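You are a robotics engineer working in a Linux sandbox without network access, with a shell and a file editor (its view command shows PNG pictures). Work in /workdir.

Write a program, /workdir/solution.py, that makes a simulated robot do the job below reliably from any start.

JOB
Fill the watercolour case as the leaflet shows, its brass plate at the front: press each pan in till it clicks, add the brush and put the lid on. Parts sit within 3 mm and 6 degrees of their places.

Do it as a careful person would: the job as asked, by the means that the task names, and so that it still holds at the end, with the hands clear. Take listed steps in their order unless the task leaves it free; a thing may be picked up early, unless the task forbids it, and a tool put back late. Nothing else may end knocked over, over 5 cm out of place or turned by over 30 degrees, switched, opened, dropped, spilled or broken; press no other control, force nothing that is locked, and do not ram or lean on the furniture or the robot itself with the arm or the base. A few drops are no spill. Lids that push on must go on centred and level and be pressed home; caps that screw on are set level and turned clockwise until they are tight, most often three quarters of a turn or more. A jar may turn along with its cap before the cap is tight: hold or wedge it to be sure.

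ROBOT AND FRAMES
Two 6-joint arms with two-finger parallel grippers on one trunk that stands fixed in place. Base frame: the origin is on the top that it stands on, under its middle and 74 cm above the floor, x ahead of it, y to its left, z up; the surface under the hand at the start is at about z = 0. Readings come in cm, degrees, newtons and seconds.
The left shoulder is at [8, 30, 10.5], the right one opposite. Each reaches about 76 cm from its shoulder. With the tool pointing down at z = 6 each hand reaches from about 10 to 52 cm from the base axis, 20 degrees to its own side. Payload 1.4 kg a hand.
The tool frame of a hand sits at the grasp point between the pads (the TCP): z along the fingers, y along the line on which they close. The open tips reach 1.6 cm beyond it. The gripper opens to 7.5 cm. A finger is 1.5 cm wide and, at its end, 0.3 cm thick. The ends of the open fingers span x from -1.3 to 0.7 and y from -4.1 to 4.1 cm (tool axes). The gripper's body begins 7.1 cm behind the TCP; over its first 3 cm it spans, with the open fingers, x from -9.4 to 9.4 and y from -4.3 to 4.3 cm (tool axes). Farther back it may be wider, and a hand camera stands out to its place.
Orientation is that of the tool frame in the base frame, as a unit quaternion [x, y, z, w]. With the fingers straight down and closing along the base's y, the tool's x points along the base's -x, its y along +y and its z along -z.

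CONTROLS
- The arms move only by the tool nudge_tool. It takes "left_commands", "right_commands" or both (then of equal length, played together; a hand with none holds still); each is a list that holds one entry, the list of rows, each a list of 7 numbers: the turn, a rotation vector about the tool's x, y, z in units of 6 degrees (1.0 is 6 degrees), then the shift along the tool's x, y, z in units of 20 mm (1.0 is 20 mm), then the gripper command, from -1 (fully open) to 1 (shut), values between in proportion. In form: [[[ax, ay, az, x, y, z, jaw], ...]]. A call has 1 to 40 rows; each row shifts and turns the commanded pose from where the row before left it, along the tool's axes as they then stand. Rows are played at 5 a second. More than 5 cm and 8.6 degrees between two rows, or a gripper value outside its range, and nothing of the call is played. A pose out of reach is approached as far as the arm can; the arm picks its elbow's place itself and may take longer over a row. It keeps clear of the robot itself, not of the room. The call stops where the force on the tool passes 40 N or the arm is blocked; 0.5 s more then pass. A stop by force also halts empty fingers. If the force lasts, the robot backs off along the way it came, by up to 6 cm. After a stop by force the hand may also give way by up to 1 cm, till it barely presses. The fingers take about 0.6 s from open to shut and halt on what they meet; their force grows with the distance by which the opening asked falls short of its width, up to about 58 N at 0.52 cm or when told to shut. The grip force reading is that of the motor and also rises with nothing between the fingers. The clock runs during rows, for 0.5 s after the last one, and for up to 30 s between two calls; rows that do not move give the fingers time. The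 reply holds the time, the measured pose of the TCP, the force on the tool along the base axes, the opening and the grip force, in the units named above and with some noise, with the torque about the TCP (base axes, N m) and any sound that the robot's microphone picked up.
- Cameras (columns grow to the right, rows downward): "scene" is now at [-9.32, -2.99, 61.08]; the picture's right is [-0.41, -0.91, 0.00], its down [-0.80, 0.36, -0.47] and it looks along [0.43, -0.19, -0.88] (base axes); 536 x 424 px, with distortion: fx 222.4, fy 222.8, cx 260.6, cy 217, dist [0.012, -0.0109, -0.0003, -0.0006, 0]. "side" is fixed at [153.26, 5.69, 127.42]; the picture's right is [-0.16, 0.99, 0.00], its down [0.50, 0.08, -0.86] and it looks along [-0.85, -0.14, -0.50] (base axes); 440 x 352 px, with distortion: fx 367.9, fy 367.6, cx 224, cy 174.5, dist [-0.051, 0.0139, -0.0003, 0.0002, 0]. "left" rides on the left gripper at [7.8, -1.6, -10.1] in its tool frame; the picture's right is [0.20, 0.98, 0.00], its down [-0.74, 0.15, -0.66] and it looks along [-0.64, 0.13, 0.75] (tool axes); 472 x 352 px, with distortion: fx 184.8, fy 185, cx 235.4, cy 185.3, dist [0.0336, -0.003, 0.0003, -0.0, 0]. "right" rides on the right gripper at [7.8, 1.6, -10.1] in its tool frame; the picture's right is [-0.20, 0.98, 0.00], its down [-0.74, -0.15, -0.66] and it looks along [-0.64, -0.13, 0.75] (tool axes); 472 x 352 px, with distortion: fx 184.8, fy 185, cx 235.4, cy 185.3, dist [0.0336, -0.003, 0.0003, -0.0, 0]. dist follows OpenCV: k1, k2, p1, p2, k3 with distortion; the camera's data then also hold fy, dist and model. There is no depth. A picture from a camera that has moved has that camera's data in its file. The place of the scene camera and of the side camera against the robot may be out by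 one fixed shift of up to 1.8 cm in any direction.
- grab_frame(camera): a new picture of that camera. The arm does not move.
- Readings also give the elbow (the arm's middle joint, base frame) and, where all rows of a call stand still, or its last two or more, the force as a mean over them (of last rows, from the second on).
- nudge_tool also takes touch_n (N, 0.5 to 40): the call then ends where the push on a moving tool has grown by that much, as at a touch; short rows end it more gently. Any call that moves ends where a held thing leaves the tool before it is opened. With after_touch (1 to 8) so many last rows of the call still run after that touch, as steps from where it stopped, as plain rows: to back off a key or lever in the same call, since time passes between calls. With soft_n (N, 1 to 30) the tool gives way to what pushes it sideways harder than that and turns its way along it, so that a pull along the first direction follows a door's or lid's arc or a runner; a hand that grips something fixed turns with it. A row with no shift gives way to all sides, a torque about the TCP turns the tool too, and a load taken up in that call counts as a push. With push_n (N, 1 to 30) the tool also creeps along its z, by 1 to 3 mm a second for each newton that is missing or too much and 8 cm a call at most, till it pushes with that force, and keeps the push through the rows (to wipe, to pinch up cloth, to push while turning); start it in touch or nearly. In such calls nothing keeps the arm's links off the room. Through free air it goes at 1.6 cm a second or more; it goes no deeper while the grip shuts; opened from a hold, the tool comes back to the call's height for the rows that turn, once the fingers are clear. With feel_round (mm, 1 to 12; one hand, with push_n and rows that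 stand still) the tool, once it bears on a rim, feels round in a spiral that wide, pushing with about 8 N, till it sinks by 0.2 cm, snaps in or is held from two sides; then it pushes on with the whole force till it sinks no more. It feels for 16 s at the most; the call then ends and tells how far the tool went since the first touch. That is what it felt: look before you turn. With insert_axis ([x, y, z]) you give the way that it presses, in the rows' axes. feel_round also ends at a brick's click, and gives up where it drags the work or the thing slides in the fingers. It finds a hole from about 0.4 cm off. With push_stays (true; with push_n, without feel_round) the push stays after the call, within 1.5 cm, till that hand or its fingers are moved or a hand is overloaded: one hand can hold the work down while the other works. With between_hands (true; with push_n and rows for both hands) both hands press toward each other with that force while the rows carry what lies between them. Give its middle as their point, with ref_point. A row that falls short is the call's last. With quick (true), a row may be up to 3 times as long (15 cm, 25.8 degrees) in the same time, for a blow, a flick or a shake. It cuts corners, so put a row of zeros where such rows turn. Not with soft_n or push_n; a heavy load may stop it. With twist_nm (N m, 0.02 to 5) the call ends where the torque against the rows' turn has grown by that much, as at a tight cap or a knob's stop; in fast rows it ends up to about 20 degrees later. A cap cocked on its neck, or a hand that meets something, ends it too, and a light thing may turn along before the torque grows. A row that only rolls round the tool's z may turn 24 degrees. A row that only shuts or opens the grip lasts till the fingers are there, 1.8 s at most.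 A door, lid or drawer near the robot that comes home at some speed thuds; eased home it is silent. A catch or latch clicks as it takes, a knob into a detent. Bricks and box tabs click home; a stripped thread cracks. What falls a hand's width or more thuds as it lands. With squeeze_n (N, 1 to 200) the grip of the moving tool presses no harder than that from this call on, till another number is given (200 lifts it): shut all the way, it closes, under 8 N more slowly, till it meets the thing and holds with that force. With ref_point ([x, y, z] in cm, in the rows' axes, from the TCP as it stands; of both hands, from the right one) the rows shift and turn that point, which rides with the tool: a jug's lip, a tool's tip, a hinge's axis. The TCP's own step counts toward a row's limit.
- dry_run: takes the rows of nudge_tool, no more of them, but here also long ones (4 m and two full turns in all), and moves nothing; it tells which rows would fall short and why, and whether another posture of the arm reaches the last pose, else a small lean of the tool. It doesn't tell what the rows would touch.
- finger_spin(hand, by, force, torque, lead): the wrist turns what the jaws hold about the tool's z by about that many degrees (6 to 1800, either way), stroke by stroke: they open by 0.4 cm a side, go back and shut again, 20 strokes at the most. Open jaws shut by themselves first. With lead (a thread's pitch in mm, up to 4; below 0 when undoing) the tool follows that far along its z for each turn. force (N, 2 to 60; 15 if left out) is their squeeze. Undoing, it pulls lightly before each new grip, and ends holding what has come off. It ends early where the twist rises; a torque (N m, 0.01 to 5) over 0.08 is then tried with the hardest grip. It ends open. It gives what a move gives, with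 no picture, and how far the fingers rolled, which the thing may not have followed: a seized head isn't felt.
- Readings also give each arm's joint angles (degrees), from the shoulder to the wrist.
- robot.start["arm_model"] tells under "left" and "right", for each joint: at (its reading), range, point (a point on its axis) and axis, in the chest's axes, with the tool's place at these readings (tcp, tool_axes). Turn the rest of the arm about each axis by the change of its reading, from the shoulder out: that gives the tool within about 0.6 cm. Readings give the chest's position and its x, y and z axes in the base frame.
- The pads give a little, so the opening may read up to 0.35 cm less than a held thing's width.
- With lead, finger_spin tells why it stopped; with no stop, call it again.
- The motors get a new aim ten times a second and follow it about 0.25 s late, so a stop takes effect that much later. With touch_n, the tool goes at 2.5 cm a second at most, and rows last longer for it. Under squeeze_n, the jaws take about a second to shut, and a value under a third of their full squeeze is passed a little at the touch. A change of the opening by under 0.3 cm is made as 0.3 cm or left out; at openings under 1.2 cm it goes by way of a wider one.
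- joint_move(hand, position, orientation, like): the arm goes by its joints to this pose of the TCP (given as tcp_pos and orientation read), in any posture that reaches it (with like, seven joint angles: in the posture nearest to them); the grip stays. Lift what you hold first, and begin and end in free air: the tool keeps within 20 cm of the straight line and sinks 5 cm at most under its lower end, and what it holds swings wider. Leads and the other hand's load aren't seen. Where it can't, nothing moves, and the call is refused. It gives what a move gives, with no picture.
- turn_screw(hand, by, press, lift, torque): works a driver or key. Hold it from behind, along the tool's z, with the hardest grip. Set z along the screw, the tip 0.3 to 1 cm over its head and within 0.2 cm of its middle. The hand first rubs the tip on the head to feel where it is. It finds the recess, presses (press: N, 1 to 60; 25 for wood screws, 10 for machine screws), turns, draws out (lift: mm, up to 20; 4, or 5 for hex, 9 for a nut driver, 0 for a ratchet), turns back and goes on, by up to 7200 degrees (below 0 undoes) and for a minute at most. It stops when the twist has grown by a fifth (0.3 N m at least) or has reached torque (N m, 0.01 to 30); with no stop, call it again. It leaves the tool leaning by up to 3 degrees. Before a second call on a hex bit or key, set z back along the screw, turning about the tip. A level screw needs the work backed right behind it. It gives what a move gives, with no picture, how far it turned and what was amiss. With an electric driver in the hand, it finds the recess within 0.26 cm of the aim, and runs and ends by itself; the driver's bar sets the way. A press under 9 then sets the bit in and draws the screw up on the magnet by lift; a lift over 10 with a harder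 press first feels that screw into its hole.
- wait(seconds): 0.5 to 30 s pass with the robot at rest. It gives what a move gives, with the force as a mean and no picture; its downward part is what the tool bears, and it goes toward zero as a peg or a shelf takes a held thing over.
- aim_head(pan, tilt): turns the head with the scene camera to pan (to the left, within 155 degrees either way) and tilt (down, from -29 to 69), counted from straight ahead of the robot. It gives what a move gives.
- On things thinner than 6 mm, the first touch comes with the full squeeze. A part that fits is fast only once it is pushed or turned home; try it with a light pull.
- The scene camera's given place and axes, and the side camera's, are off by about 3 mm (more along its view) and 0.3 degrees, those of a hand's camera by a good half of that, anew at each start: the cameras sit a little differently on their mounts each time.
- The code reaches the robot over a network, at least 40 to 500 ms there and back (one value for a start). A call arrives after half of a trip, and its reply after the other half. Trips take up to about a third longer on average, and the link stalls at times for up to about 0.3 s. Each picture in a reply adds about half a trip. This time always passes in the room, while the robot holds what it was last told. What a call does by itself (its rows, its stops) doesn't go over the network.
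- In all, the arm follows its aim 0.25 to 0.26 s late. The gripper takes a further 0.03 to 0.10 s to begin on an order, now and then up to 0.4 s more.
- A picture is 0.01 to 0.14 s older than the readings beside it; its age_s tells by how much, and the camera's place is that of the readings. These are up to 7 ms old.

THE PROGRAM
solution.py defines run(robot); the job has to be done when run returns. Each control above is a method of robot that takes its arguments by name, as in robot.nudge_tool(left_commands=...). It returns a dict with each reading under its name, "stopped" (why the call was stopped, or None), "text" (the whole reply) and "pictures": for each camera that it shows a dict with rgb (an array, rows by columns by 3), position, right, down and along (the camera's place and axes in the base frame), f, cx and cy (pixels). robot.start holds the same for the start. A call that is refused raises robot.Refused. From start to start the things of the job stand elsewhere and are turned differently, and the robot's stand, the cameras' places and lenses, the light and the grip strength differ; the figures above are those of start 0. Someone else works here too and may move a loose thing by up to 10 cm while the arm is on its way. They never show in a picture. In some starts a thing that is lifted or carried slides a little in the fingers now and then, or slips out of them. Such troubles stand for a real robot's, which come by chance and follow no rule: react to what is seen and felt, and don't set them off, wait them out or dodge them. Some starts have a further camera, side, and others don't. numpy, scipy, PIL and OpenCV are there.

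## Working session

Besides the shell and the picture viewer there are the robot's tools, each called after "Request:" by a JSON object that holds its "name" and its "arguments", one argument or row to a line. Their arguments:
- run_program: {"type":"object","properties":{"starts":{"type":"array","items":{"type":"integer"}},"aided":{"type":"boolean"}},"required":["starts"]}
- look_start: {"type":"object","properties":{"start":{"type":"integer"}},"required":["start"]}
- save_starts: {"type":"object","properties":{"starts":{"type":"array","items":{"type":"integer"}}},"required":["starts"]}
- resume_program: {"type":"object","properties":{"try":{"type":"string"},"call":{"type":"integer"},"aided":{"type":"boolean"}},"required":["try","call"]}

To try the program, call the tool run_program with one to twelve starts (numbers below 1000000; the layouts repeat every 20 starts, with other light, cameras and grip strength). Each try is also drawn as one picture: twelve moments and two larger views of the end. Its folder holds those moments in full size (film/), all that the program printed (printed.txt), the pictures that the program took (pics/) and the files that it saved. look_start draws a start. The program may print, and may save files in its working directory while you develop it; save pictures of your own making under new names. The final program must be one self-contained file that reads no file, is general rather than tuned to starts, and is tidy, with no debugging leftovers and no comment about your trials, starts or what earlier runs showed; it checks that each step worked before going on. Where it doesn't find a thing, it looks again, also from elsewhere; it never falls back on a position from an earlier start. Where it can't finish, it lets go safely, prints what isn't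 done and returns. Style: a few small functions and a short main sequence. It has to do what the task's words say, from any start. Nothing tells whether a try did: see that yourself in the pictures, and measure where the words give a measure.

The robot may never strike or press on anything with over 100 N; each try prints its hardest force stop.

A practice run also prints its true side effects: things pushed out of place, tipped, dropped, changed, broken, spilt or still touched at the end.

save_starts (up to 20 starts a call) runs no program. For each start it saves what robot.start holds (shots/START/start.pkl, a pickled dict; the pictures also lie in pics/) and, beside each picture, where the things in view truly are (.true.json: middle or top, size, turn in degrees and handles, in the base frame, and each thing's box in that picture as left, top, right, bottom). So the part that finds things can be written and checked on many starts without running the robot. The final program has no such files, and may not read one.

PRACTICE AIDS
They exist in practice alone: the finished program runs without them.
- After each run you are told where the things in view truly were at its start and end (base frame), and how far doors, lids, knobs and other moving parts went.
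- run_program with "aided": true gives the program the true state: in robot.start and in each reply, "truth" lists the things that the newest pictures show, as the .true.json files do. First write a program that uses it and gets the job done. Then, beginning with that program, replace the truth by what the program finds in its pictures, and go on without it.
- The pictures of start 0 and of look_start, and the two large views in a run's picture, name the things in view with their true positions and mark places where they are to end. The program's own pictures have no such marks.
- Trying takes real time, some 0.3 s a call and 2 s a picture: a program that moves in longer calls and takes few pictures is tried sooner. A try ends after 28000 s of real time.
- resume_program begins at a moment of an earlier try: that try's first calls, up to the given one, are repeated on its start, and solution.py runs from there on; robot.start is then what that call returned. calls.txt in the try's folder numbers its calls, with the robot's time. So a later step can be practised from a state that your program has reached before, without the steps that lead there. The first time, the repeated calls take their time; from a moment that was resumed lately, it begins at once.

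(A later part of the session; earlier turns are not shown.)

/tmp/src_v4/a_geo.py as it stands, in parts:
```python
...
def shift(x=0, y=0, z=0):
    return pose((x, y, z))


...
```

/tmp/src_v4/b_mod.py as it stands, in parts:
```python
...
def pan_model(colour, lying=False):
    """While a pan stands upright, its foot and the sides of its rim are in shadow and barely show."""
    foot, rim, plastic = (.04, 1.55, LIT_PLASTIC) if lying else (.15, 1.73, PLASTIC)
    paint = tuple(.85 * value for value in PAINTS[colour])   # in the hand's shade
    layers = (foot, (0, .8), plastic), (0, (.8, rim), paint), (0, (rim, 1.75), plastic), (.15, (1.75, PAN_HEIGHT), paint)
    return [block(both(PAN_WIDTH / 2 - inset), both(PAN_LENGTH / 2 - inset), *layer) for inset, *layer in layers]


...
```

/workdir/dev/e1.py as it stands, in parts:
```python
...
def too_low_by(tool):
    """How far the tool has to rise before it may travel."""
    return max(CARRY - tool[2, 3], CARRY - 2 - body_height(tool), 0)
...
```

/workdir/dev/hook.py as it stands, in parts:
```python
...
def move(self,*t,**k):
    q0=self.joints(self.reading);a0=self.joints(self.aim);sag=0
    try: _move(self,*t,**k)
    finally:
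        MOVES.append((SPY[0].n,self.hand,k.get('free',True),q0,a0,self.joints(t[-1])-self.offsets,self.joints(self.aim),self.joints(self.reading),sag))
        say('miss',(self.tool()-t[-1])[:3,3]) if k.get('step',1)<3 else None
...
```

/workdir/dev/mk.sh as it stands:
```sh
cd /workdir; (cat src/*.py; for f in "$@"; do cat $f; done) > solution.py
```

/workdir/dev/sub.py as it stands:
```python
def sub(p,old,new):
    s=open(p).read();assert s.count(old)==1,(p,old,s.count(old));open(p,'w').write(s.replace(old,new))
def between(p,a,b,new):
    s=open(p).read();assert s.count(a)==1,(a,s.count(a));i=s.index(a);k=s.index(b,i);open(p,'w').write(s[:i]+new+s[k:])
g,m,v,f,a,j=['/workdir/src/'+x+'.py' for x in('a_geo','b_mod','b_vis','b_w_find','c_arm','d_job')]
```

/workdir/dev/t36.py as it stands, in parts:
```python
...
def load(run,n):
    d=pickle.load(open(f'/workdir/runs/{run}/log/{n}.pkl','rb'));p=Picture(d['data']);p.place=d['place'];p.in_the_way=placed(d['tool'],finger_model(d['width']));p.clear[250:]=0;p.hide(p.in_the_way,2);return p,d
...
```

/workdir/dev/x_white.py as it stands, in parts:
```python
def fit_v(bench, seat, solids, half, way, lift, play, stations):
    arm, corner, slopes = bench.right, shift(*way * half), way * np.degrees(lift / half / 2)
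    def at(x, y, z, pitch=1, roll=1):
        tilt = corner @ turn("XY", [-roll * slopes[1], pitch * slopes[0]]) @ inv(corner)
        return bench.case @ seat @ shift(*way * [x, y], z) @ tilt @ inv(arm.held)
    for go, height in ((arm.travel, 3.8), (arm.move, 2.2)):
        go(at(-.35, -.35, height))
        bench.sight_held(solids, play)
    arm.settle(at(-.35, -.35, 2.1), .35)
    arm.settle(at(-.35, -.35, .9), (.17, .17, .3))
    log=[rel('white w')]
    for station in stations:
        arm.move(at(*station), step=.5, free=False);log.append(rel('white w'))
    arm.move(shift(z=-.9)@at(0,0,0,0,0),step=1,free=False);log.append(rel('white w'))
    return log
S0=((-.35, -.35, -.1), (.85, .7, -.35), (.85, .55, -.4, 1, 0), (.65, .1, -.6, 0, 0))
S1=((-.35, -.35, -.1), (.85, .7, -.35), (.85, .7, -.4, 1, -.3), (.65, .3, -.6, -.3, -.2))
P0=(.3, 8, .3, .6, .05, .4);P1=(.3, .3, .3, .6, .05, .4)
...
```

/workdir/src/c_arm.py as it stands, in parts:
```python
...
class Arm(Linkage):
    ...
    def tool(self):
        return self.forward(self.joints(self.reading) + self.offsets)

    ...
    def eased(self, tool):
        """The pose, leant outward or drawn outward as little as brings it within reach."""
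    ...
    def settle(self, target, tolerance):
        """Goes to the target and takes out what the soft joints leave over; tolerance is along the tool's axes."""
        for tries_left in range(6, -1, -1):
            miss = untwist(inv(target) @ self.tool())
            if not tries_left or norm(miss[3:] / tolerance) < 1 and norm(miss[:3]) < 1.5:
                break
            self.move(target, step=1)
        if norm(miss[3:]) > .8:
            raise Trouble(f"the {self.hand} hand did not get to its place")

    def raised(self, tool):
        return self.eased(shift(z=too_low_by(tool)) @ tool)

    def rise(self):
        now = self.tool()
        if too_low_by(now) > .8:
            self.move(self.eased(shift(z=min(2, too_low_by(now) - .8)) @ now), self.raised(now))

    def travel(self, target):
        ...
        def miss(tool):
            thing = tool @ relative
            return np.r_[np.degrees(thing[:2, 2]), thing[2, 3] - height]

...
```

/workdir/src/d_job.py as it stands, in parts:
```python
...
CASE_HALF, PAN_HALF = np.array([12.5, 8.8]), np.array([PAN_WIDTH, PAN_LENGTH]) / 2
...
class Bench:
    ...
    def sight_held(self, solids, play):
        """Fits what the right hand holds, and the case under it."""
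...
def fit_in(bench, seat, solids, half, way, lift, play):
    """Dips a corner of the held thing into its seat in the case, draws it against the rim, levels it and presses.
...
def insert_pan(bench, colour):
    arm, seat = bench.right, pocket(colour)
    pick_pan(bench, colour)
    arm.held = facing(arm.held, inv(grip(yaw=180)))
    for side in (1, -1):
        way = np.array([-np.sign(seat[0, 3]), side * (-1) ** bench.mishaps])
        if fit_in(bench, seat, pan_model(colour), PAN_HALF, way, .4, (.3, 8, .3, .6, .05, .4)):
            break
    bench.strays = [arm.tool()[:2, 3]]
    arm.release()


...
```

Request:
{"name": "run_program", "arguments": {
  "starts": [100,104,107,111],
  "aided": true
}}

```text
start 100: the program ran to its end; ended at 496 s after 254 calls; force stops 0; side effects: none; picture: runs/026_start100/film.png
truly, at the start (base frame, cm): watercolour case middle [27.8, -17.2, 1.9], turned -4.0 degrees; round watercolour brush middle [34.2, -57.7, 2.2], turned -75.0 degrees; clear case lid middle [30.9, -45.4, 2.7], turned 15.0 degrees; teal watercolour pan middle [25.8, 21.2, 1.9], turned -89.0 degrees; red watercolour pan middle [25.8, 15.2, 1.9], turned -89.0 degrees; black watercolour pan middle [25.9, 9.2, 1.9], turned -89.0 degrees; yellow watercolour pan middle [26.0, 3.2, 1.9], turned -89.0 degrees; brown watercolour pan middle [34.3, 21.3, 1.9], turned -89.0 degrees; blue watercolour pan middle [35.8, 15.6, 1.9], turned -112.0 degrees; white watercolour pan middle [34.4, 9.3, 1.9], turned -89.0 degrees; purple watercolour pan middle [34.5, 3.3, 1.9], turned -89.0 degrees; orange watercolour pan middle [42.8, 21.4, 1.9], turned -89.0 degrees; grey watercolour pan middle [42.8, 15.4, 1.9], turned -89.0 degrees;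 green watercolour pan middle [42.9, 9.4, 1.9], turned -89.0 degrees; pink watercolour pan middle [43.0, 3.4, 1.9], turned -89.0 degrees; paint pan board middle [34.4, 12.3, 0.5], turned -89.0 degrees
truly, at the end (base frame, cm): watercolour case middle [30.2, -11.0, 1.9], turned -89.0 degrees; round watercolour brush middle [34.2, -57.7, 2.2], turned -75.0 degrees; clear case lid middle [30.9, -45.4, 2.7], turned 15.0 degrees; teal watercolour pan middle [26.8, 33.9, 1.9], turned -90.0 degrees; red watercolour pan middle [26.9, 27.9, 1.9], turned -89.0 degrees; black watercolour pan middle [26.9, 21.9, 1.9], turned -89.0 degrees; yellow watercolour pan middle [26.9, 15.9, 1.9], turned -90.0 degrees; brown watercolour pan middle [35.4, 34.0, 1.9], turned -90.0 degrees; blue watercolour pan middle [36.9, 28.2, 1.9], turned -112.0 degrees; white watercolour pan middle [34.3, -0.8, 2.7], turned -90.0 degrees; purple watercolour pan middle [35.4, 16.0, 1.9], turned -90.0 degrees; orange watercolour pan middle [44.0, 33.9, 1.9], turned -91.0 degrees; grey watercolour pan middle [43.9, 27.9, 1.9], turned -91.0 degrees; green watercolour pan middle [43.9, 22.0, 1.9], turned -90.0 degrees; pink watercolour pan middle [43.8, 15.9, 1.9], turned -91.0 degrees; lid rest board middle [31.6, -48.1, 1.1], turned -75.0 degrees

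start 104: the program ran to its end; ended at 599 s after 353 calls; force stops 0; side effects: none; picture: runs/026_start104/film.png
truly, at the start (base frame, cm): watercolour case middle [28.8, -16.5, 1.9], turned -87.0 degrees; round watercolour brush middle [32.8, -57.2, 2.2], turned -87.0 degrees; clear case lid middle [32.1, -44.6, 2.7], turned 3.0 degrees; teal watercolour pan middle [26.0, 22.1, 1.9], turned -51.0 degrees; red watercolour pan middle [25.5, 15.6, 1.9], turned 105.0 degrees; black watercolour pan middle [25.4, 8.4, 1.9], turned -85.0 degrees; yellow watercolour pan middle [25.9, 2.4, 1.9], turned -85.0 degrees; brown watercolour pan middle [32.9, 21.0, 1.9], turned -85.0 degrees; blue watercolour pan middle [33.4, 15.0, 1.9], turned -85.0 degrees; white watercolour pan middle [33.9, 9.0, 1.9], turned -85.0 degrees; purple watercolour pan middle [35.7, 2.9, 1.9], turned 13.0 degrees; orange watercolour pan middle [41.4, 21.7, 1.9], turned -85.0 degrees; grey watercolour pan middle [41.9, 15.7, 1.9], turned -85.0 degrees; green watercolour pan middle [42.3, 9.7, 1.9], turned -85.0 degrees; pink watercolour pan middle [42.8, 3.7, 1.9], turned -85.0 degrees; paint pan board middle [33.6, 12.0, 0.5], turned -85.0 degrees
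truly, at the end (base frame, cm): watercolour case middle [28.8, -16.5, 1.9], turned -87.0 degrees; round watercolour brush middle [32.8, -57.2, 2.2], turned -87.0 degrees; clear case lid middle [32.1, -44.6, 2.7], turned 3.0 degrees; teal watercolour pan middle [26.0, 22.1, 1.9], turned -51.0 degrees; red watercolour pan middle [25.5, 15.6, 1.9], turned 105.0 degrees; black watercolour pan middle [25.4, 8.4, 1.9], turned -85.0 degrees; yellow watercolour pan middle [25.9, 2.4, 1.9], turned -85.0 degrees; brown watercolour pan middle [32.9, 21.0, 1.9], turned -85.0 degrees; blue watercolour pan middle [33.4, 15.0, 1.9], turned -85.0 degrees; white watercolour pan middle [32.5, 9.4, 1.9], turned -87.0 degrees; purple watercolour pan middle [35.7, 2.9, 1.9], turned 13.0 degrees; orange watercolour pan middle [41.4, 21.7, 1.9], turned -85.0 degrees; grey watercolour pan middle [41.9, 15.7, 1.9], turned -85.0 degrees; green watercolour pan middle [42.4, 9.7, 1.9], turned -85.0 degrees; pink watercolour pan middle [42.8, 3.7, 1.9], turned -85.0 degrees; paint pan board middle [33.6, 12.0, 0.5], turned -85.0 degrees

start 107: the program ran to its end; ended at 535 s after 332 calls; force stops 0; side effects: none; picture: runs/026_start107/film.png
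truly, at the start (base frame, cm): watercolour case middle [30.3, -16.6, 1.9], turned -93.0 degrees; round watercolour brush middle [32.7, -57.8, 2.2], turned -77.0 degrees; clear case lid middle [29.9, -45.4, 2.7], turned 13.0 degrees; teal watercolour pan middle [24.9, 20.8, 1.9], turned -85.0 degrees; red watercolour pan middle [25.5, 14.9, 1.9], turned -85.0 degrees; black watercolour pan middle [28.2, 8.4, 1.9], turned 27.0 degrees; yellow watercolour pan middle [26.6, 2.9, 1.9], turned -85.0 degrees; brown watercolour pan middle [34.8, 22.3, 1.9], turned 22.0 degrees; blue watercolour pan middle [34.0, 15.7, 1.9], turned -85.0 degrees; white watercolour pan middle [34.5, 9.7, 1.9], turned -85.0 degrees; purple watercolour pan middle [36.4, 2.1, 1.9], turned 126.0 degrees; orange watercolour pan middle [41.9, 22.4, 1.9], turned -85.0 degrees; grey watercolour pan middle [42.4, 16.5, 1.9], turned -85.0 degrees; green watercolour pan middle [43.0, 10.5, 1.9], turned -85.0 degrees; pink watercolour pan middle [43.5, 4.5, 1.9], turned -85.0 degrees; paint pan board middle [34.2, 12.7, 0.5], turned -85.0 degrees
truly, at the end (base frame, cm): watercolour case middle [30.4, -16.3, 1.9], turned -92.0 degrees; round watercolour brush middle [32.7, -57.8, 2.2], turned -77.0 degrees; clear case lid middle [29.9, -45.4, 2.7], turned 13.0 degrees; teal watercolour pan middle [24.9, 20.8, 1.9], turned -85.0 degrees; red watercolour pan middle [25.5, 14.9, 1.9], turned -85.0 degrees; black watercolour pan middle [28.2, 8.4, 1.9], turned 27.0 degrees; yellow watercolour pan middle [26.6, 2.9, 1.9], turned -85.0 degrees; brown watercolour pan middle [34.8, 22.3, 1.9], turned 22.0 degrees; blue watercolour pan middle [34.0, 15.7, 1.9], turned -85.0 degrees; white watercolour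 pan middle [34.8, -6.9, 2.7], turned 78.0 degrees; purple watercolour pan middle [36.4, 2.6, 1.9], turned 121.0 degrees; orange watercolour pan middle [41.9, 22.4, 1.9], turned -85.0 degrees; grey watercolour pan middle [42.4, 16.5, 1.9], turned -85.0 degrees; green watercolour pan middle [43.0, 10.5, 1.9], turned -85.0 degrees; pink watercolour pan middle [43.5, 4.5, 1.9], turned -85.0 degrees; paint pan board middle [34.2, 12.7, 0.5], turned -85.0 degrees

start 111: the program ran to its end; ended at 659 s after 364 calls; force stops 0; side effects: none; picture: runs/026_start111/film.png
truly, at the start (base frame, cm): watercolour case middle [30.4, -13.5, 1.9], turned -163.0 degrees; round watercolour brush middle [26.5, -53.9, 2.2], turned -112.0 degrees; clear case lid middle [31.2, -42.2, 2.7], turned -22.0 degrees; teal watercolour pan middle [27.0, 22.5, 1.9], turned -90.0 degrees; red watercolour pan middle [27.0, 16.5, 1.9], turned -90.0 degrees; black watercolour pan middle [27.0, 10.5, 1.9], turned -90.0 degrees; yellow watercolour pan middle [27.0, 4.5, 1.9], turned -90.0 degrees; brown watercolour pan middle [36.9, 23.8, 1.9], turned -97.0 degrees; blue watercolour pan middle [34.7, 16.0, 1.9], turned 44.0 degrees; white watercolour pan middle [35.5, 10.5, 1.9], turned -90.0 degrees; purple watercolour pan middle [35.5, 4.5, 1.9], turned -90.0 degrees; orange watercolour pan middle [44.0, 22.5, 1.9], turned -90.0 degrees; grey watercolour pan middle [44.0, 16.5, 1.9], turned -90.0 degrees; green watercolour pan middle [44.0, 10.5, 1.9], turned -90.0 degrees; pink watercolour pan middle [44.0, 4.5, 1.9], turned -90.0 degrees; paint pan board middle [35.5, 13.5, 0.5], turned -90.0 degrees
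truly, at the end (base frame, cm): watercolour case middle [29.0, -13.5, 1.9], turned -89.0 degrees; round watercolour brush middle [26.5, -53.9, 2.2], turned -112.0 degrees; clear case lid middle [31.2, -42.2, 2.7], turned -22.0 degrees; teal watercolour pan middle [27.0, 22.5, 1.9], turned -90.0 degrees; red watercolour pan middle [27.0, 16.5, 1.9], turned -90.0 degrees; black watercolour pan middle [27.0, 10.5, 1.9], turned -90.0 degrees; yellow watercolour pan middle [27.0, 4.5, 1.9], turned -90.0 degrees; brown watercolour pan middle [36.9, 23.8, 1.9], turned -97.0 degrees; blue watercolour pan middle [34.7, 16.0, 1.9], turned 44.0 degrees; white watercolour pan middle [34.7, 10.7, 1.9], turned -89.0 degrees; purple watercolour pan middle [35.5, 4.5, 1.9], turned -90.0 degrees; orange watercolour pan middle [44.0, 22.5, 1.9], turned -90.0 degrees; grey watercolour pan middle [44.0, 16.5, 1.9], turned -90.0 degrees; green watercolour pan middle [44.6, 9.9, 1.9], turned -89.0 degrees; pink watercolour pan middle [44.6, 0.2, 1.5], turned -137.0 degrees; paint pan board middle [35.5, 13.5, 0.5], turned -90.0 degrees
```

```bash
cd /workdir && for r in runs/026*; do echo $r; grep RES $r/trace.txt | cut -c7-200 | sort -s -k1,1; done
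```

```text
runs/026_start100
A False -0.50 -0.30 3.4 y-1 t15 | -0.50 -0.30 2.8 y-1 t15 | -0.22 0.02 2.7 y-1 t17 | -0.12 0.02 2.5 y1 t16 | -0.21 -0.08 2.5 y0 t9 | -0.21 -0.08 2.5 y0 t8
A False -0.40 -0.29 3.3 y-1 t14 | -0.41 -0.19 2.7 y-1 t14 | -0.12 0.02 2.7 y-1 t16 | -0.02 0.03 2.5 y0 t15 | -0.12 0.02 2.5 y0 t7 | -0.11 -0.08 2.5 y-1 t6
A False -0.83 0.19 4.5 y-1 t17 | -0.83 0.19 4.4 y-2 t19 | -0.73 0.29 4.4 y-1 t22 | -0.73 0.19 4.2 y1 t23 | -0.83 0.19 4.3 y0 t18 | -0.73 0.19 4.3 y0 t20
B False -0.40 -0.39 3.2 y0 t10 | -0.40 -0.39 2.7 y0 t10 | 0.08 0.03 2.6 y0 t11 | 0.09 -0.07 2.5 y1 t10 | -0.01 -0.07 2.3 y1 t2 | -0.01 -0.07 2.3 y0 t1
B False -0.40 -0.39 3.3 y-1 t9 | -0.40 -0.29 2.7 y-1 t10 | -0.02 0.03 2.6 y0 t11 | -0.01 -0.07 2.5 y1 t10 | -0.01 -0.07 2.3 y0 t2 | -0.01 -0.07 2.3 y0 t1
C False -0.40 -0.29 3.4 y0 t10 | -0.51 -0.20 2.7 y0 t10 | -0.02 0.03 2.6 y0 t11 | 0.09 -0.07 2.4 y1 t10 | -0.01 -0.07 2.3 y1 t1 | -0.01 -0.07 2.3 y1 t0
C False -0.30 -0.39 3.4 y1 t10 | -0.29 -0.49 2.7 y1 t10 | 0.18 0.04 2.6 y1 t11 | 0.09 -0.07 2.5 y2 t10 | -0.01 -0.07 2.3 y1 t1 | -0.01 -0.07 2.3 y1 t1
trouble the white pan is not where it was
trouble the white pan is not where it was
trouble the white pan is out of reach
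trouble the white pan is out of reach
trouble the white pan is out of reach
runs/026_start104
A False -0.32 -0.16 3.2 y-1 t12 | -0.22 -0.17 2.7 y-1 t12 | -0.01 -0.08 2.7 y-1 t14 | 0.19 0.01 2.5 y0 t13 | 0.09 0.02 2.5 y0 t5 | 0.09 0.02 2.4 y0 t4
A False -0.23 -0.37 3.2 y-1 t12 | -0.32 -0.16 2.7 y-1 t12 | 0.10 0.12 2.6 y-1 t14 | 0.19 0.01 2.5 y0 t13 | 0.09 0.02 2.3 y0 t5 | 0.09 0.02 2.3 y0 t5
A False -0.33 -0.36 3.4 y-1 t12 | -0.33 -0.36 2.7 y-1 t12 | 0.20 0.11 2.6 y-1 t14 | 0.20 0.11 2.5 y0 t13 | 0.09 0.02 2.3 y0 t5 | 0.09 0.02 2.3 y0 t4
A False -0.52 -0.15 3.4 y-1 t12 | -0.32 -0.16 2.7 y-2 t13 | -0.00 0.12 2.7 y-1 t14 | 0.09 0.02 2.5 y0 t13 | 0.09 0.02 2.3 y0 t5 | 0.09 0.02 2.3 y0 t4
B False -0.33 -0.36 3.2 y0 t10 | -0.42 -0.26 2.7 y0 t10 | 0.10 0.12 2.6 y0 t11 | 0.09 0.02 2.5 y1 t10 | -0.01 0.02 2.3 y1 t2 | -0.01 0.02 2.3 y0 t1
B False -0.32 -0.26 3.5 y-1 t9 | -0.32 -0.26 2.7 y-1 t10 | 0.20 0.11 2.6 y0 t11 | 0.09 0.02 2.5 y0 t10 | -0.01 0.02 2.3 y0 t2 | -0.01 0.02 2.3 y0 t1
B False -0.22 -0.27 3.3 y-1 t10 | -0.22 -0.17 2.7 y-1 t10 | 0.10 0.12 2.6 y-1 t12 | 0.09 0.02 2.5 y0 t10 | -0.01 0.02 2.3 y0 t2 | -0.01 0.02 2.3 y0 t1
B False -0.23 -0.37 3.3 y-1 t10 | -0.51 0.05 2.7 y0 t10 | -0.10 0.13 2.7 y0 t12 | 0.09 0.02 2.5 y0 t10 | -0.01 0.02 2.3 y0 t2 | -0.01 0.02 2.3 y0 t1
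C False -0.12 -0.27 3.3 y-1 t10 | -0.12 -0.17 2.6 y-1 t9 | 0.20 0.11 2.6 y-1 t12 | 0.09 0.02 2.4 y1 t10 | -0.01 0.02 2.3 y0 t1 | -0.01 0.02 2.3 y0 t1
C False -0.22 -0.17 3.5 y-1 t10 | -0.22 -0.17 2.7 y-1 t10 | 0.20 0.11 2.6 y-1 t11 | 0.09 0.02 2.4 y0 t10 | -0.01 0.02 2.3 y0 t1 | -0.01 0.02 2.3 y0 t0
C False -0.42 -0.26 3.2 y1 t10 | -0.32 -0.26 2.7 y0 t10 | 0.10 0.12 2.6 y0 t12 | 0.09 0.02 2.5 y1 t10 | -0.01 0.02 2.3 y1 t0 | -0.01 0.02 2.3 y1 t1
C False -0.22 -0.27 3.1 y-1 t10 | -0.32 -0.16 2.7 y-1 t10 | -0.00 0.12 2.6 y0 t12 | 0.09 0.02 2.5 y1 t10 | -0.01 0.02 2.3 y0 t0 | -0.01 0.02 2.3 y0 t0
runs/026_start107
A False -0.31 -0.09 3.3 y-1 t13 | -0.21 -0.18 2.7 y-1 t13 | 0.28 0.14 2.7 y0 t14 | 0.28 0.14 2.5 y0 t15 | 0.08 0.13 2.4 y0 t6 | 0.08 0.13 2.3 y0 t5
A False -0.21 -0.08 3.5 y-2 t14 | -0.21 -0.08 2.8 y-2 t14 | 0.27 0.24 2.7 y-2 t16 | 0.28 0.14 2.5 y-1 t16 | 0.18 0.14 2.4 y-1 t8 | 0.08 0.13 2.3 y-1 t7
A False -0.34 0.08 3.4 y-2 t167 | -0.34 -0.02 2.8 y-2 t167 | 0.05 0.19 2.7 y-2 t165 | 0.05 0.19 2.5 y-1 t165 | -0.04 0.09 2.3 y-1 t173 | -0.04 0.09 2.3 y-1 t174
B False -0.21 -0.08 3.3 y-1 t10 | -0.21 -0.08 2.7 y-1 t10 | 0.07 0.23 2.6 y-1 t12 | 0.18 0.14 2.5 y0 t10 | 0.08 0.13 2.3 y0 t3 | 0.08 0.13 2.3 y-1 t1
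B False -0.54 0.07 3.2 y6 t115 | -0.54 0.07 3.2 y6 t115 | -0.35 0.28 3.1 y9 t117 | -0.24 0.08 2.9 y-1 t118 | -0.44 0.08 2.9 y-4 t112 | -0.44 0.08 2.9 y-5 t112
B False -0.04 -0.11 3.5 y-1 t175 | -0.04 -0.11 2.7 y-1 t176 | 0.25 0.30 2.7 y0 t174 | 0.25 0.30 2.6 y0 t176 | 0.15 0.30 2.5 y0 t176 | 0.05 0.29 2.5 y-1 t175
C False -0.31 -0.09 3.4 y-1 t9 | -0.31 -0.09 2.7 y-1 t9 | 0.18 0.14 2.6 y-1 t11 | 0.18 0.14 2.4 y0 t10 | 0.08 0.13 2.3 y0 t1 | -0.02 0.13 2.3 y0 t1
C False -0.61 -0.10 3.3 y28 t99 | -0.51 -0.10 3.2 y17 t104 | -0.41 -0.09 3.1 y17 t109 | -0.31 -0.19 3.4 y0 t110 | -0.61 -0.20 3.3 y-3 t100 | -0.61 -0.20 3.3 y-4 t101
C False -0.13 -0.21 3.1 y-1 t171 | -0.34 0.08 2.7 y-1 t171 | 0.15 0.20 2.6 y-1 t169 | 0.16 0.10 2.4 y0 t170 | -0.04 0.09 2.2 y0 t179 | -0.04 0.09 2.2 y0 t179
C False -0.14 -0.01 3.5 y-2 t174 | -0.24 -0.12 2.7 y-2 t174 | 0.05 0.19 2.4 y-1 t172 | 0.06 0.09 2.4 y-1 t171 | -0.04 0.09 2.3 y-1 t176 | -0.04 0.09 2.3 y-1 t177
trouble stopped in row 6 (right hand): the held thing left the tool; the commanded pose is now the measured one
trouble the white pan is not where it was
runs/026_start111
A False -0.44 -0.31 3.4 y-1 t15 | -0.54 -0.20 2.8 y-1 t15 | -0.03 0.09 2.7 y-1 t17 | -0.03 0.09 2.5 y1 t16 | -0.13 0.09 2.5 y0 t8 | -0.13 -0.01 2.5 y-1 t8
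A False -0.44 -0.21 3.1 y-1 t16 | -0.54 -0.10 2.8 y-1 t16 | -0.23 0.09 2.7 y0 t18 | -0.23 -0.01 2.6 y1 t18 | -0.33 -0.01 2.5 y1 t10 | -0.43 -0.01 2.5 y0 t10
A False -0.54 -0.20 3.1 y-1 t16 | -0.54 -0.20 2.8 y-1 t16 | -0.23 0.09 2.7 y0 t19 | -0.23 -0.01 2.5 y1 t18 | -0.33 -0.01 2.5 y1 t10 | -0.33 -0.01 2.5 y0 t10
A False -0.34 -0.11 3.5 y-1 t13 | -0.34 -0.21 2.7 y-2 t14 | 0.07 0.09 2.7 y-1 t16 | 0.07 0.09 2.5 y0 t14 | 0.07 0.09 2.4 y-1 t6 | 0.07 -0.01 2.3 y-1 t6
B False 0.06 -0.11 3.7 y-1 t10 | 0.06 -0.11 2.7 y-1 t10 | 0.17 0.08 2.7 y0 t12 | 0.17 0.08 2.6 y1 t11 | 0.07 -0.01 2.3 y0 t3 | 0.07 -0.01 2.3 y0 t2
B False 0.06 -0.21 3.6 y-1 t9 | -0.04 -0.11 2.7 y-1 t9 | 0.17 0.08 2.6 y0 t11 | 0.17 0.08 2.5 y0 t10 | 0.07 0.09 2.3 y0 t2 | 0.07 -0.01 2.3 y0 t2
B False -0.04 -0.21 3.5 y-1 t9 | -0.04 -0.21 2.7 y-1 t9 | 0.17 0.08 2.6 y-1 t12 | 0.17 0.08 2.5 y0 t11 | 0.07 0.09 2.3 y0 t3 | 0.07 -0.01 2.3 y-1 t2
B False 0.06 -0.21 3.2 y0 t9 | -0.04 -0.21 2.6 y-1 t9 | 0.17 0.08 2.6 y0 t11 | 0.17 -0.02 2.5 y0 t10 | 0.07 -0.01 2.3 y1 t2 | 0.07 -0.01 2.3 y0 t2
C False 0.06 -0.11 3.6 y-1 t9 | 0.06 -0.11 2.7 y-1 t9 | 0.17 0.08 2.6 y0 t12 | 0.17 -0.02 2.5 y1 t11 | 0.07 -0.01 2.3 y0 t1 | -0.03 0.09 2.3 y0 t1
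C False 0.06 -0.21 3.6 y0 t10 | 0.06 -0.11 2.6 y0 t10 | 0.17 0.08 2.7 y0 t12 | 0.17 -0.02 2.5 y1 t11 | 0.07 -0.01 2.3 y1 t1 | 0.07 0.09 2.3 y0 t1
C False -0.04 -0.11 3.6 y-1 t10 | -0.04 -0.11 2.7 y-1 t10 | 0.17 0.08 2.6 y-1 t12 | 0.17 0.08 2.5 y0 t11 | 0.07 -0.01 2.3 y0 t1 | 0.07 -0.01 2.3 y0 t1
trouble the right hand did not get to its place
```

```bash
cd /workdir && grep -n "RES" runs/026_start100/trace.txt | cut -c1-60; awk '/RES C/{c++} c==2' runs/026_start100/trace.txt | grep -v "miss\|fit 4 q0.[0-3]" | cut -c1-160 | head -75
```

```text
89:# RES A False -0.50 -0.30 3.4 y-1 t15 | -0.50 -0.30 2.8 y
146:# RES B False -0.40 -0.39 3.2 y0 t10 | -0.40 -0.39 2.7 y
203:# RES C False -0.40 -0.29 3.4 y0 t10 | -0.51 -0.20 2.7 y
262:# RES A False -0.40 -0.29 3.3 y-1 t14 | -0.41 -0.19 2.7 
317:# RES B False -0.40 -0.39 3.3 y-1 t9 | -0.40 -0.29 2.7 y
374:# RES C False -0.30 -0.39 3.4 y1 t10 | -0.29 -0.49 2.7 y
439:# RES A False -0.83 0.19 4.5 y-1 t17 | -0.83 0.19 4.4 y-
486:# RES trouble the white pan is not where it was
509:# RES trouble the white pan is not where it was
518:# RES trouble the white pan is out of reach
524:# RES trouble the white pan is out of reach
530:# RES trouble the white pan is out of reach
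# RES C False -0.30 -0.39 3.4 y1 t10 | -0.29 -0.49 2.7 y1 t10 | 0.18 0.04 2.6 y1 t11 | 0.09 -0.07 2.5 y2 t10 | -0.01 -0.07 2.3 y1 t1 | -0.01 -0.07 2.3 y1 t1
188 t358.3 right n6  p[33.05, -8.48, 7.78] F[1.0, 0.0, -2.1] g4.31 
189 t361.0 right n9  p[35.18, 8.55, 6.52] F[0.8, 1.1, 0.8] g4.31 
190 t363.0 right n6  p[35.18, 8.71, 3.39] F[1.3, 0.9, 3.8] g4.31 
191 t364.3 right n1  p[35.23, 8.75, 3.34] F[0.5, 0.8, 1.8] g5.4 
192 t366.3 right n6  p[35.37, 8.94, 7.9] F[-3.9, -4.6, -2.1] g5.4 
193 t372.8 right n28  p[25.63, -51.52, 10.56] F[2.9, -2.9, 0.8] g5.4 
# find_case [29.33 -17.05 0.07 | -92.7 t0.1]
# > take_pan 194 white [-0.55 0.00 2.60 | 180.0 t160.0]
  # > approach_pan 194 white [-0.55 0.00 2.60 | 180.0 t160.0]
195 t381.8 right n27  p[35.05, 8.98, 7.9] F[1.3, 0.5, 2.2] g5.8 
    # look 196 right [35.39 9.41 7.94 | -89.3 t159.4] off [ 0.14  0.52 -0.91 -0.88  1.21  3.03]
    # fit 4 q0.95 [35.71 9.53 0.91 | 89.3 t1.5] d [-1.01  1.04 -0.74 -0.01  0.13  0.01]
    # fit 4 q0.95 [35.71 9.53 0.91 | 89.3 t1.4] d [-0.96  1.07 -0.72  0.32 -0.2   0.01]
197 t384.1 right n4  p[35.37, 8.56, 5.79] F[0.1, 2.7, 0.3] g5.8 
    # look 198 right [35.72 9.04 5.85 | -90.9 t159.9] off [ 0.14  0.53 -0.92 -0.89  1.2   3.05]
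    # fit 4 q0.91 [35.80 9.46 0.98 | 89.6 t0.3] d [-0.21  0.15  0.37 -0.07 -0.09  0.07]
199 t386.1 right n3  p[35.46, 8.34, 4.78] F[2.0, 1.6, 1.2] g5.8 
    # look 200 right [35.82 8.82 4.85 | -90.4 t160.2] off [ 0.14  0.53 -0.92 -0.89  1.2   3.05]
    # fit 4 q0.84 [35.81 9.54 0.93 | 90.1 t0.1] d [-0.08  0.03  0.46  0.07 -0.01 -0.05]
  # < approach_pan [35.81 9.54 0.93 | 90.1 t0.0]
201 t388.2 right n4  p[35.29, 8.59, 3.42] F[-1.0, 0.2, 2.1] g5.8 
202 t389.7 right n1 {'squeeze_n': 50} p[35.28, 8.58, 3.18] F[1.8, 1.3, 3.0] g4.31 
# < take_pan [35.81 9.54 0.93 | 90.1 t0.0]
203 t391.7 right n6  p[35.26, 8.62, 7.63] F[-4.5, -4.4, -1.7] g4.31 
204 t394.4 right n9  p[32.83, -8.62, 6.81] F[1.3, 0.9, 0.6] g4.31 
# look 205 right [33.41 -8.33 6.92 | -96.1 t152.5] off [ 0.14  0.53 -0.92 -0.89  1.2   3.05]
# fit 4 q0.55 [33.21 -7.69 4.81 | -93.5 t7.4] d [ 0.03 -2.78  0.02  0.18 -0.    0.11]
# fit 15 q0.83 [29.42 -17.13 0.01 | -93.2 t0.1] d [-0.03 -0.06 -0.45  0.07  0.1   0.01]
206 t396.4 right n3  p[32.93, -8.58, 5.87] F[1.9, 1.3, 0.2] g4.31 
# look 207 right [33.51 -8.29 6.02 | -96.1 t149.7] off [ 0.14  0.53 -0.91 -0.91  1.18  3.04]
# fit 4 q0.51 [33.36 -7.83 4.07 | -93.5 t6.3] d [ 0.05 -3.44  0.03  0.27  0.    0.16]
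# fit 15 q0.68 [29.43 -17.12 0.02 | -93.3 t0.1] d [ 0.06  0.13 -0.09 -0.   -0.    0.01]
208 t398.5 right n3  p[32.91, -8.35, 5.77] F[1.9, 1.4, -0.4] g4.31 
209 t400.2 right n4  p[32.87, -8.15, 5.52] F[-0.3, -2.9, 9.2] g4.31 
210 t401.8 right n4  p[33.33, -8.04, 5.48] F[0.1, -2.4, 13.1] g4.31 
211 t403.4 right n4  p[33.34, -8.07, 5.41] F[-1.6, -7.0, 15.7] g4.31 
212 t405.1 right n4  p[33.34, -8.07, 5.37] F[-2.9, -8.1, 18.9] g4.31 
213 t406.7 right n4  p[33.32, -8.08, 5.16] F[-4.9, -8.6, 20.4] g4.31 
214 t408.2 right n3  p[33.32, -8.1, 5.01] F[-3.6, -9.0, 21.9] g4.31 
215 t409.8 right n4  p[33.28, -8.14, 4.83] F[-6.5, -10.8, 29.9] g4.31 
216 t411.6 right n5  p[33.43, -8.29, 4.75] F[-7.8, -8.0, 28.0] g4.31 
217 t413.5 right n5  p[33.31, -8.29, 4.53] F[-2.7, -10.4, 28.5] g4.31 
218 t415.3 right n5  p[33.28, -8.12, 4.7] F[-6.5, -11.7, 31.0] g4.31 
219 t416.8 right n3  p[33.08, -8.18, 4.44] F[-4.0, -12.6, 35.3] g4.31 
# RES A False -0.83 0.19 4.5 y-1 t17 | -0.83 0.19 4.4 y-2 t19 | -0.73 0.29 4.4 y-1 t22 | -0.73 0.19 4.2 y1 t23 | -0.83 0.19 4.3 y0 t18 | -0.73 0.19 4.3 y0 t20
220 t418.6 right n5  p[32.33, -8.6, 4.47] F[-1.8, -2.0, -0.5] g4.31 
221 t421.2 right n9  p[34.05, 1.56, 4.83] F[4.5, -6.8, 5.2] g4.31 
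222 t424.7 right n13  p[34.53, 5.23, 4.04] F[1.7, -13.2, 10.5] g4.31 
223 t425.9 right n1  p[35.55, 10.56, 3.97] F[-0.7, -9.3, 3.8] g5.4 
224 t427.9 right n6  p[36.59, 15.73, 8.61] F[2.3, 1.7, 0.6] g5.4 
225 t435.0 right n31  p[25.25, -50.77, 8.94] F[2.3, -2.2, 0.2] g5.4 
# find_case [31.65 1.06 0.16 | -90.0 t0.2]
# > better_place 226
# < better_place [32.00 -10.94 0.00 | -90.0 t0.0]
# > shift_case 226 [32.00 -10.94 0.00 | -90.0 t0.0]
227 t443.0 right n22  p[22.57, 0.44, 7.89] F[0.8, 0.0, 1.0] g2.63 
  # look 228 right [22.85 1.07 7.89 | -89.3 t179.7] off [ 0.14  0.54 -0.89 -0.9   1.2   3.04]
  # fit 15 q0.82 [31.57 0.95 0.01 | -90.2 t0.2] d [ 0.08  0.21 -0.25  0.11 -0.08  0.01]
229 t445.3 right n4  p[22.77, 0.33, 6.3] F[0.2, 0.6, 0.7] g2.63 
  # look 230 right [23.05 0.91 6.29 | -89.9 t179.8] off [ 0.15  0.54 -0.86 -0.79  1.18  2.87]
  # fit 15 q0.82 [31.62 0.84 -0.00 | -90.3 t0.1] d [-0.04 -0.03 -0.26  0.08  0.08  0.  ]
231 t447.3 right n3  p[22.96, 0.29, 5.96] F[0.7, 0.5, 0.4] g2.63 
232 t449.1 right n5  p[22.91, 0.44, 3.63] F[0.6, -0.7, 0.9] g2.63 
233 t450.4 right n1 {'squeeze_n': 200} p[22.79, 0.42, 3.65] F[-0.4, -0.1, 2.6] g0.95 
234 t454.6 right n17  p[22.2, -11.35, 4.79] F[3.7, 5.4, -7.4] g0.95 
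235 t456.1 right n3  p[22.17, -11.35, 3.83] F[-3.6, 3.5, 0.9] g0.95 
236 t458.2 right n1  p[22.05, -11.34, 3.84] F[-0.4, 0.0, 0.8] g2.74 ["right hand out of reach, approached as far as the arm can: row 1 (row 1: the arm can't tak
237 t460.2 right n6  p[22.39, -11.59, 7.85] F[-0.2, 0.9, -1.4] g2.74 
238 t464.9 right n19  p[25.82, -51.61, 10.28] F[-2.2, 2.2, -0.3] g2.74 
# find_case [30.95 -10.74 0.12 | -88.8 t0.2]
# > bring_pan_near 239 white
  # > take_pan 239 white [0.00 0.55 2.60 | 90.0 t160.0]
    # > approach_pan 239 white [0.00 0.55 2.60 | 90.0 t160.0]
240 t470.8 left n12  p[52.71, 6.51, 7.53] F[-3.3, 1.8, -2.5] g4.4 
```

View /workdir/runs/026_start100/film.png

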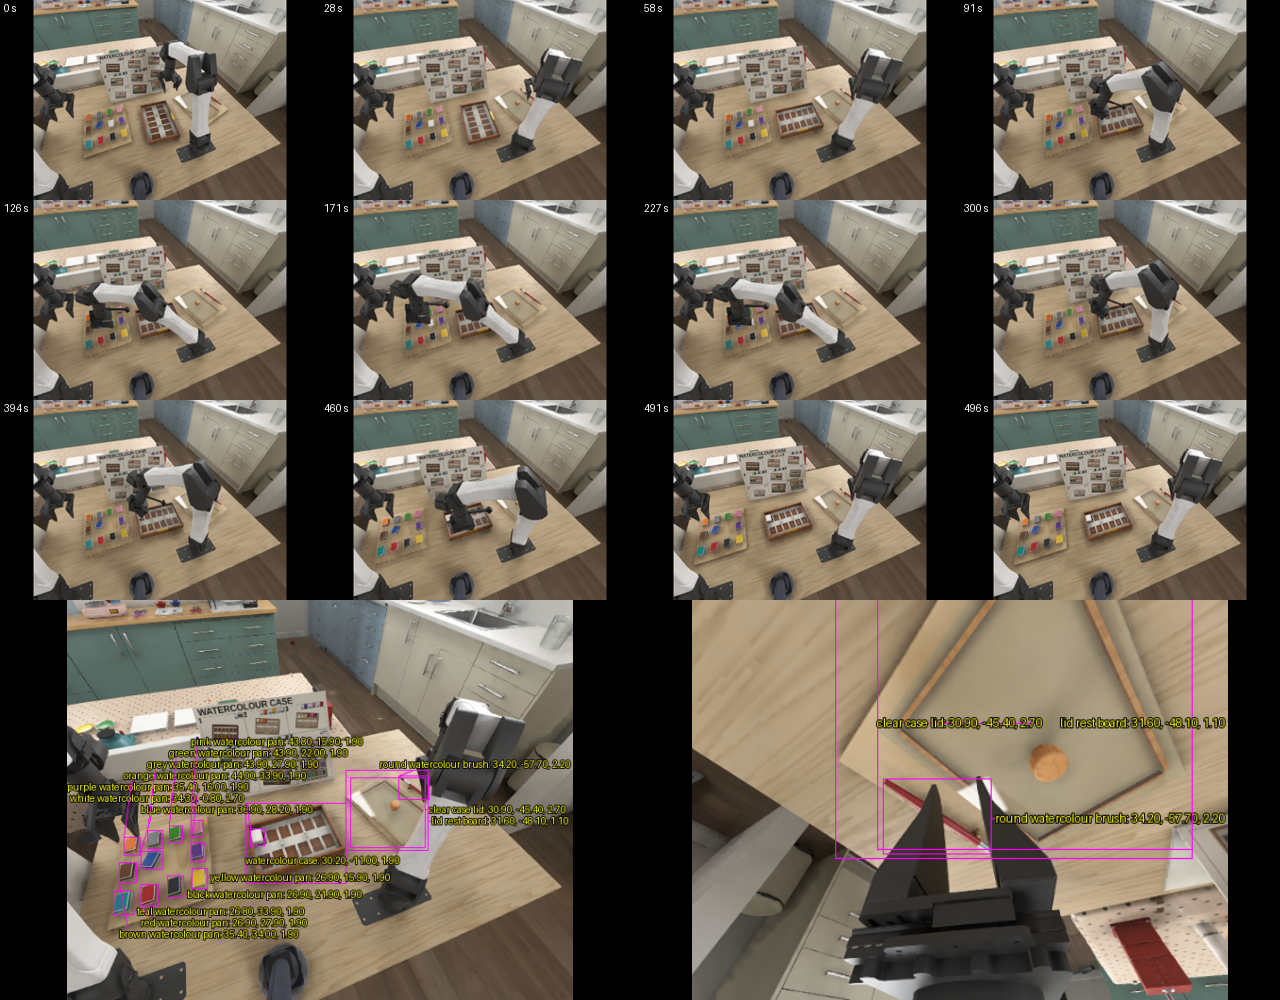

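```bash
cd /workdir && grep -n "RES" runs/026_start107/trace.txt | cut -c1-70; grep -B14 -A3 "RES trouble stopped" runs/026_start107/trace.txt | grep -v miss | cut -c1-170; grep -A60 "RES trouble stopped" runs/026_start107/trace.txt | grep "fit 4 q0.[5-9]\|RES\|> take" | cut -c1-120 | head; echo; grep -n "RES" runs/026_start111/trace.txt | cut -c1-40 | tr '\n' ' '; grep -B34 -A6 "RES trouble" runs/026_start111/trace.txt | grep -v "fit 15" | cut -c1-170
```

```text
69:# RES A False -0.31 -0.09 3.3 y-1 t13 | -0.21 -0.18 2.7 y-1 t13 | 0
128:# RES B False -0.21 -0.08 3.3 y-1 t10 | -0.21 -0.08 2.7 y-1 t10 | 
185:# RES C False -0.31 -0.09 3.4 y-1 t9 | -0.31 -0.09 2.7 y-1 t9 | 0.
242:# RES A False -0.21 -0.08 3.5 y-2 t14 | -0.21 -0.08 2.8 y-2 t14 | 
279:# RES trouble stopped in row 6 (right hand): the held thing left t
342:# RES C False -0.61 -0.10 3.3 y28 t99 | -0.51 -0.10 3.2 y17 t104 |
399:# RES trouble the white pan is not where it was
493:# RES B False -0.54 0.07 3.2 y6 t115 | -0.54 0.07 3.2 y6 t115 | -0
590:# RES C False -0.13 -0.21 3.1 y-1 t171 | -0.34 0.08 2.7 y-1 t171 |
685:# RES A False -0.34 0.08 3.4 y-2 t167 | -0.34 -0.02 2.8 y-2 t167 |
778:# RES B False -0.04 -0.11 3.5 y-1 t175 | -0.04 -0.11 2.7 y-1 t176 
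869:# RES C False -0.14 -0.01 3.5 y-2 t174 | -0.24 -0.12 2.7 y-2 t174 
    # look 134 right [33.95 9.79 4.17 | -84.7 t167.4] off [-0.69  1.35 -1.32  1.78 -1.63 -0.27]
    # fit 4 q0.59 [33.74 10.49 0.74 | 94.2 t0.1] d [-0.06 -0.11 -1.44  0.32 -0.01 -0.18]
135 t230.4 right n3  p[33.89, 10.58, 5.74] F[-0.9, -1.2, -0.8] g5.77 
  # < approach_pan [33.74 10.49 0.74 | 94.2 t0.0]
136 t231.8 right n4  p[33.72, 10.53, 3.51] F[3.0, 3.7, 0.4] g5.77 
137 t233.1 right n3  p[33.87, 10.43, 3.83] F[2.6, 3.4, 0.4] g5.77 
138 t234.4 right n1 {'squeeze_n': 50} p[33.9, 10.33, 3.84] F[-4.8, -5.6, 0.4] g4.32 
# < take_pan [33.74 10.49 0.74 | 94.2 t0.0]
139 t236.3 right n6  p[34.0, 10.51, 8.59] F[-1.2, -1.0, -0.4] g4.32 
140 t238.7 right n9  p[35.08, -4.89, 8.1] F[-0.7, 0.5, -0.5] g0.0 ['stopped in row 6 (right hand): the held thing left the tool; the commanded pose is now the measured on
# RES trouble stopped in row 6 (right hand): the held thing left the tool; the commanded pose is now the measured one
# > let_go 140
141 t239.7 right n1  p[35.06, -4.87, 8.1] F[0.5, 0.0, 0.0] g1.19 
142 t244.4 right n20  p[25.79, -52.16, 10.48] F[0.4, -1.4, 0.7] g1.19 
# RES trouble stopped in row 6 (right hand): the held thing left the tool; the commanded pose is now the measured one
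# > take_pan 143 white [0.17 -0.00 2.69 | -0.0 t174.0]
    # fit 4 q0.74 [35.56 -2.33 1.48 | -83.3 t0.2] d [ 0.18 -0.    7.51  0.16  0.14 -0.06]
# fit 4 q0.52 [34.46 -6.04 5.11 | -94.1 t9.1] d [ 0.04 -0.01  0.08 -0.76 -0.   -0.31]

91:# RES A False -0.44 -0.31 3.4 y-1 t15 148:# RES B False 0.06 -0.11 3.7 y-1 t10 189:# RES trouble the right hand did not 274:# RES A False -0.44 -0.21 3.1 y-1 t1 333:# RES B False 0.06 -0.21 3.6 y-1 t9  390:# RES C False 0.06 -0.11 3.6 y-1 t9  451:# RES A False -0.54 -0.20 3.1 y-1 t1 506:# RES B False -0.04 -0.21 3.5 y-1 t9 561:# RES C False 0.06 -0.21 3.6 y0 t10  618:# RES A False -0.34 -0.11 3.5 y-1 t1 675:# RES B False 0.06 -0.21 3.2 y0 t9 | 728:# RES C False -0.04 -0.11 3.6 y-1 t1 81 t151.5 right n6  p[35.47, 9.97, 7.85] F[-4.4, -4.9, -1.0] g5.4 
# miss [-0.03  0.02 -0.29]
82 t157.9 right n28  p[25.92, -51.93, 10.6] F[2.5, -1.7, 0.4] g5.4 
# find_case [28.97 -13.41 0.09 | -89.2 t0.1]
# > take_pan 83 white [-0.55 0.00 2.60 | 180.0 t160.0]
  # > approach_pan 83 white [-0.55 0.00 2.60 | 180.0 t160.0]
84 t166.8 right n28  p[35.58, 9.97, 7.5] F[2.4, 3.4, 1.7] g5.8 
    # look 85 right [35.62 9.91 7.32 | -89.8 t160.1] off [-0.01  0.27 -0.19  0.19 -0.13 -1.  ]
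    # fit 4 q0.14 [35.74 11.49 1.05 | 87.8 t1.0] d [ 0.79  0.58 -2.23  1.07  0.01  0.15]
    # fit 4 q0.86 [38.43 11.32 1.06 | 85.9 t0.9] d [-0.47  0.8  -4.11 -0.1  -0.01  0.16]
86 t169.1 right n5  p[38.43, 10.73, 6.3] F[-3.8, -5.4, -2.1] g5.8 
    # miss [ 0.08 -0.06  0.08]
    # look 87 right [38.44 10.65 6.09 | -94.1 t160.2] off [-0.01  0.27 -0.19  0.19 -0.13 -1.  ]
    # fit 4 q0.95 [38.54 11.16 0.94 | 85.9 t0.1] d [-0.05  0.1  -0.01 -0.15 -0.13 -0.12]
88 t170.8 right n3  p[38.35, 10.48, 4.06] F[3.4, 4.8, 0.6] g5.8 
    # miss [-0.12 -0.15 -1.04]
    # look 89 right [38.35 10.39 3.86 | -94.6 t161.0] off [-0.01  0.27 -0.19  0.19 -0.13 -1.  ]
    # fit 4 q0.63 [38.60 11.35 0.99 | 85.6 t0.1] d [-0.07  0.04 -0.28  0.19 -0.04  0.05]
90 t172.8 right n4  p[38.39, 10.72, 5.55] F[-1.3, -1.5, -1.8] g5.8 
    # miss [-0.13 -0.1   0.5 ]
  # < approach_pan [38.60 11.35 0.99 | 85.6 t0.0]
91 t174.4 right n4  p[38.79, 10.89, 4.75] F[2.4, 3.2, 5.8] g5.79 
  # miss [0.27 0.07 1.  ]
92 t175.9 right n4  p[38.59, 11.08, 4.69] F[-1.1, -1.0, 5.3] g5.79 
  # miss [0.07 0.26 0.94]
93 t177.3 right n3  p[38.8, 10.93, 4.66] F[-5.4, -4.4, 4.5] g5.79 
  # miss [0.28 0.11 0.91]
94 t178.7 right n3  p[38.61, 11.06, 4.58] F[-2.8, -3.2, 8.7] g5.79 
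  # miss [0.09 0.24 0.83]
95 t180.0 right n3  p[38.77, 10.94, 4.56] F[-3.7, -4.0, 7.8] g5.79 
  # miss [0.25 0.12 0.81]
96 t181.4 right n3  p[38.69, 11.07, 4.52] F[-3.1, -2.8, 9.7] g5.79 
  # miss [0.17 0.25 0.77]
  # TROUBLE take_pan the right hand did not get to its place
# RES trouble the right hand did not get to its place
# > let_go 96
97 t183.4 right n6  p[38.65, 11.13, 4.82] F[3.6, 5.4, 3.8] g5.8 
# miss [-0.04  0.06 -3.33]
98 t189.9 right n29  p[25.67, -52.37, 11.93] F[2.4, -2.7, 0.4] g5.8 
# find_case [28.95 -13.40 0.12 | -89.2 t0.1]
# > bring_pan_near 99 white
```

```bash
cd /workdir && python - <<'EOF'
import re,glob,pickle
import numpy as np
F={'left':[],'right':[]};short=[]
for d in sorted(glob.glob('runs/02[45]*')+glob.glob('runs/019*')):
    s=open(d+'/trace.txt').read();M=pickle.load(open(d+'/moves.pkl','rb'));free={m[0]:m[2] for m in M}
    for m in re.finditer(r'^(\d+) t\S+ (left|right) n\d+ .*?p\[(.*?)\] F\[(.*?)\][^\n]*\n\s*# miss \[(.*?)\]',s,re.M):
        if free.get(int(m.group(1))):
            fz=float(m.group(4).split(',')[2]);z=float(m.group(3).split(',')[2]);mz=float(m.group(5).split()[2]);F[m.group(2)].append(fz)
            if fz>7.5: print(d[5:],m.group(1),m.group(2),z,fz,mz)
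            if mz<-.8 and z+(-mz)>7.2: short.append(round(mz,1))
for h in F: print(h,len(F[h]),np.percentile(F[h],[1,50,90,99,99.9]))
print(sorted(short))
EOF
```

```text
left 941 [-2.8  0.3  1.6  2.1  3. ]
right 3451 [-3.2    0.5    1.6    2.3    3.955]
[-0.9, -0.9, -0.9, -0.8, -0.8]
```

```bash
cd /workdir/dev && python - <<'EOF'
from sub import *
sub(a,'''        now = self.tool()
        if too_low_by(now) > .8:
            self.move(self.eased(shift(z=min(2, too_low_by(now) - .8)) @ now), self.raised(now))
''','''        """After it has leant on something, the hand may need more than one move to get up."""
        for _ in range(4):
            now = self.tool()
            if too_low_by(now) > 1:
                self.move(self.eased(shift(z=min(2, too_low_by(now) - .8)) @ now), self.raised(now))
''')
sub(a,'''            if not tries_left or norm(miss[3:] / tolerance) < 1 and norm(miss[:3]) < 1.5:
''','''            touching = tries_left < 6 and self.force > 8
            if touching or not tries_left or norm(miss[3:] / tolerance) < 1 and norm(miss[:3]) < 1.5:
''')
sub(j,'''        go(at(-.35, -.35, height))
        bench.sight_held(solids, play)
    arm.settle(at(-.35, -.35, 2.1), .35)
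''','''        go(at(0, -.35, height))
        bench.sight_held(solids, play)
    arm.settle(at(0, -.35, 2.1), .35)
''')
sub(j,"(.85, .55, -.4, 1, 0), (.65, .1, -.6, 0, 0))","(.85, .7, -.4, 1, -.3), (.65, .3, -.6, -.3, -.2))")
sub(j,'''    for side in (1, -1):
        way = np.array([-np.sign(seat[0, 3]), side * (-1) ** bench.mishaps])
        if fit_in(bench, seat, pan_model(colour), PAN_HALF, way, .4, (.3, 8, .3, .6, .05, .4)):
''','''    swivel = .3 if colour == "white" else 8   # the white pan shows too few edges to tell how it has turned in the grip
    for side in (1, -1):
        way = np.array([-np.sign(seat[0, 3]), side * (-1) ** bench.mishaps])
        if fit_in(bench, seat, pan_model(colour), PAN_HALF, way, .4, (.3, swivel, .3, .6, .05, .4)):
''')
EOF
cd ..; sh dev/mk.sh dev/hook.py
```

```text
(no output)
```

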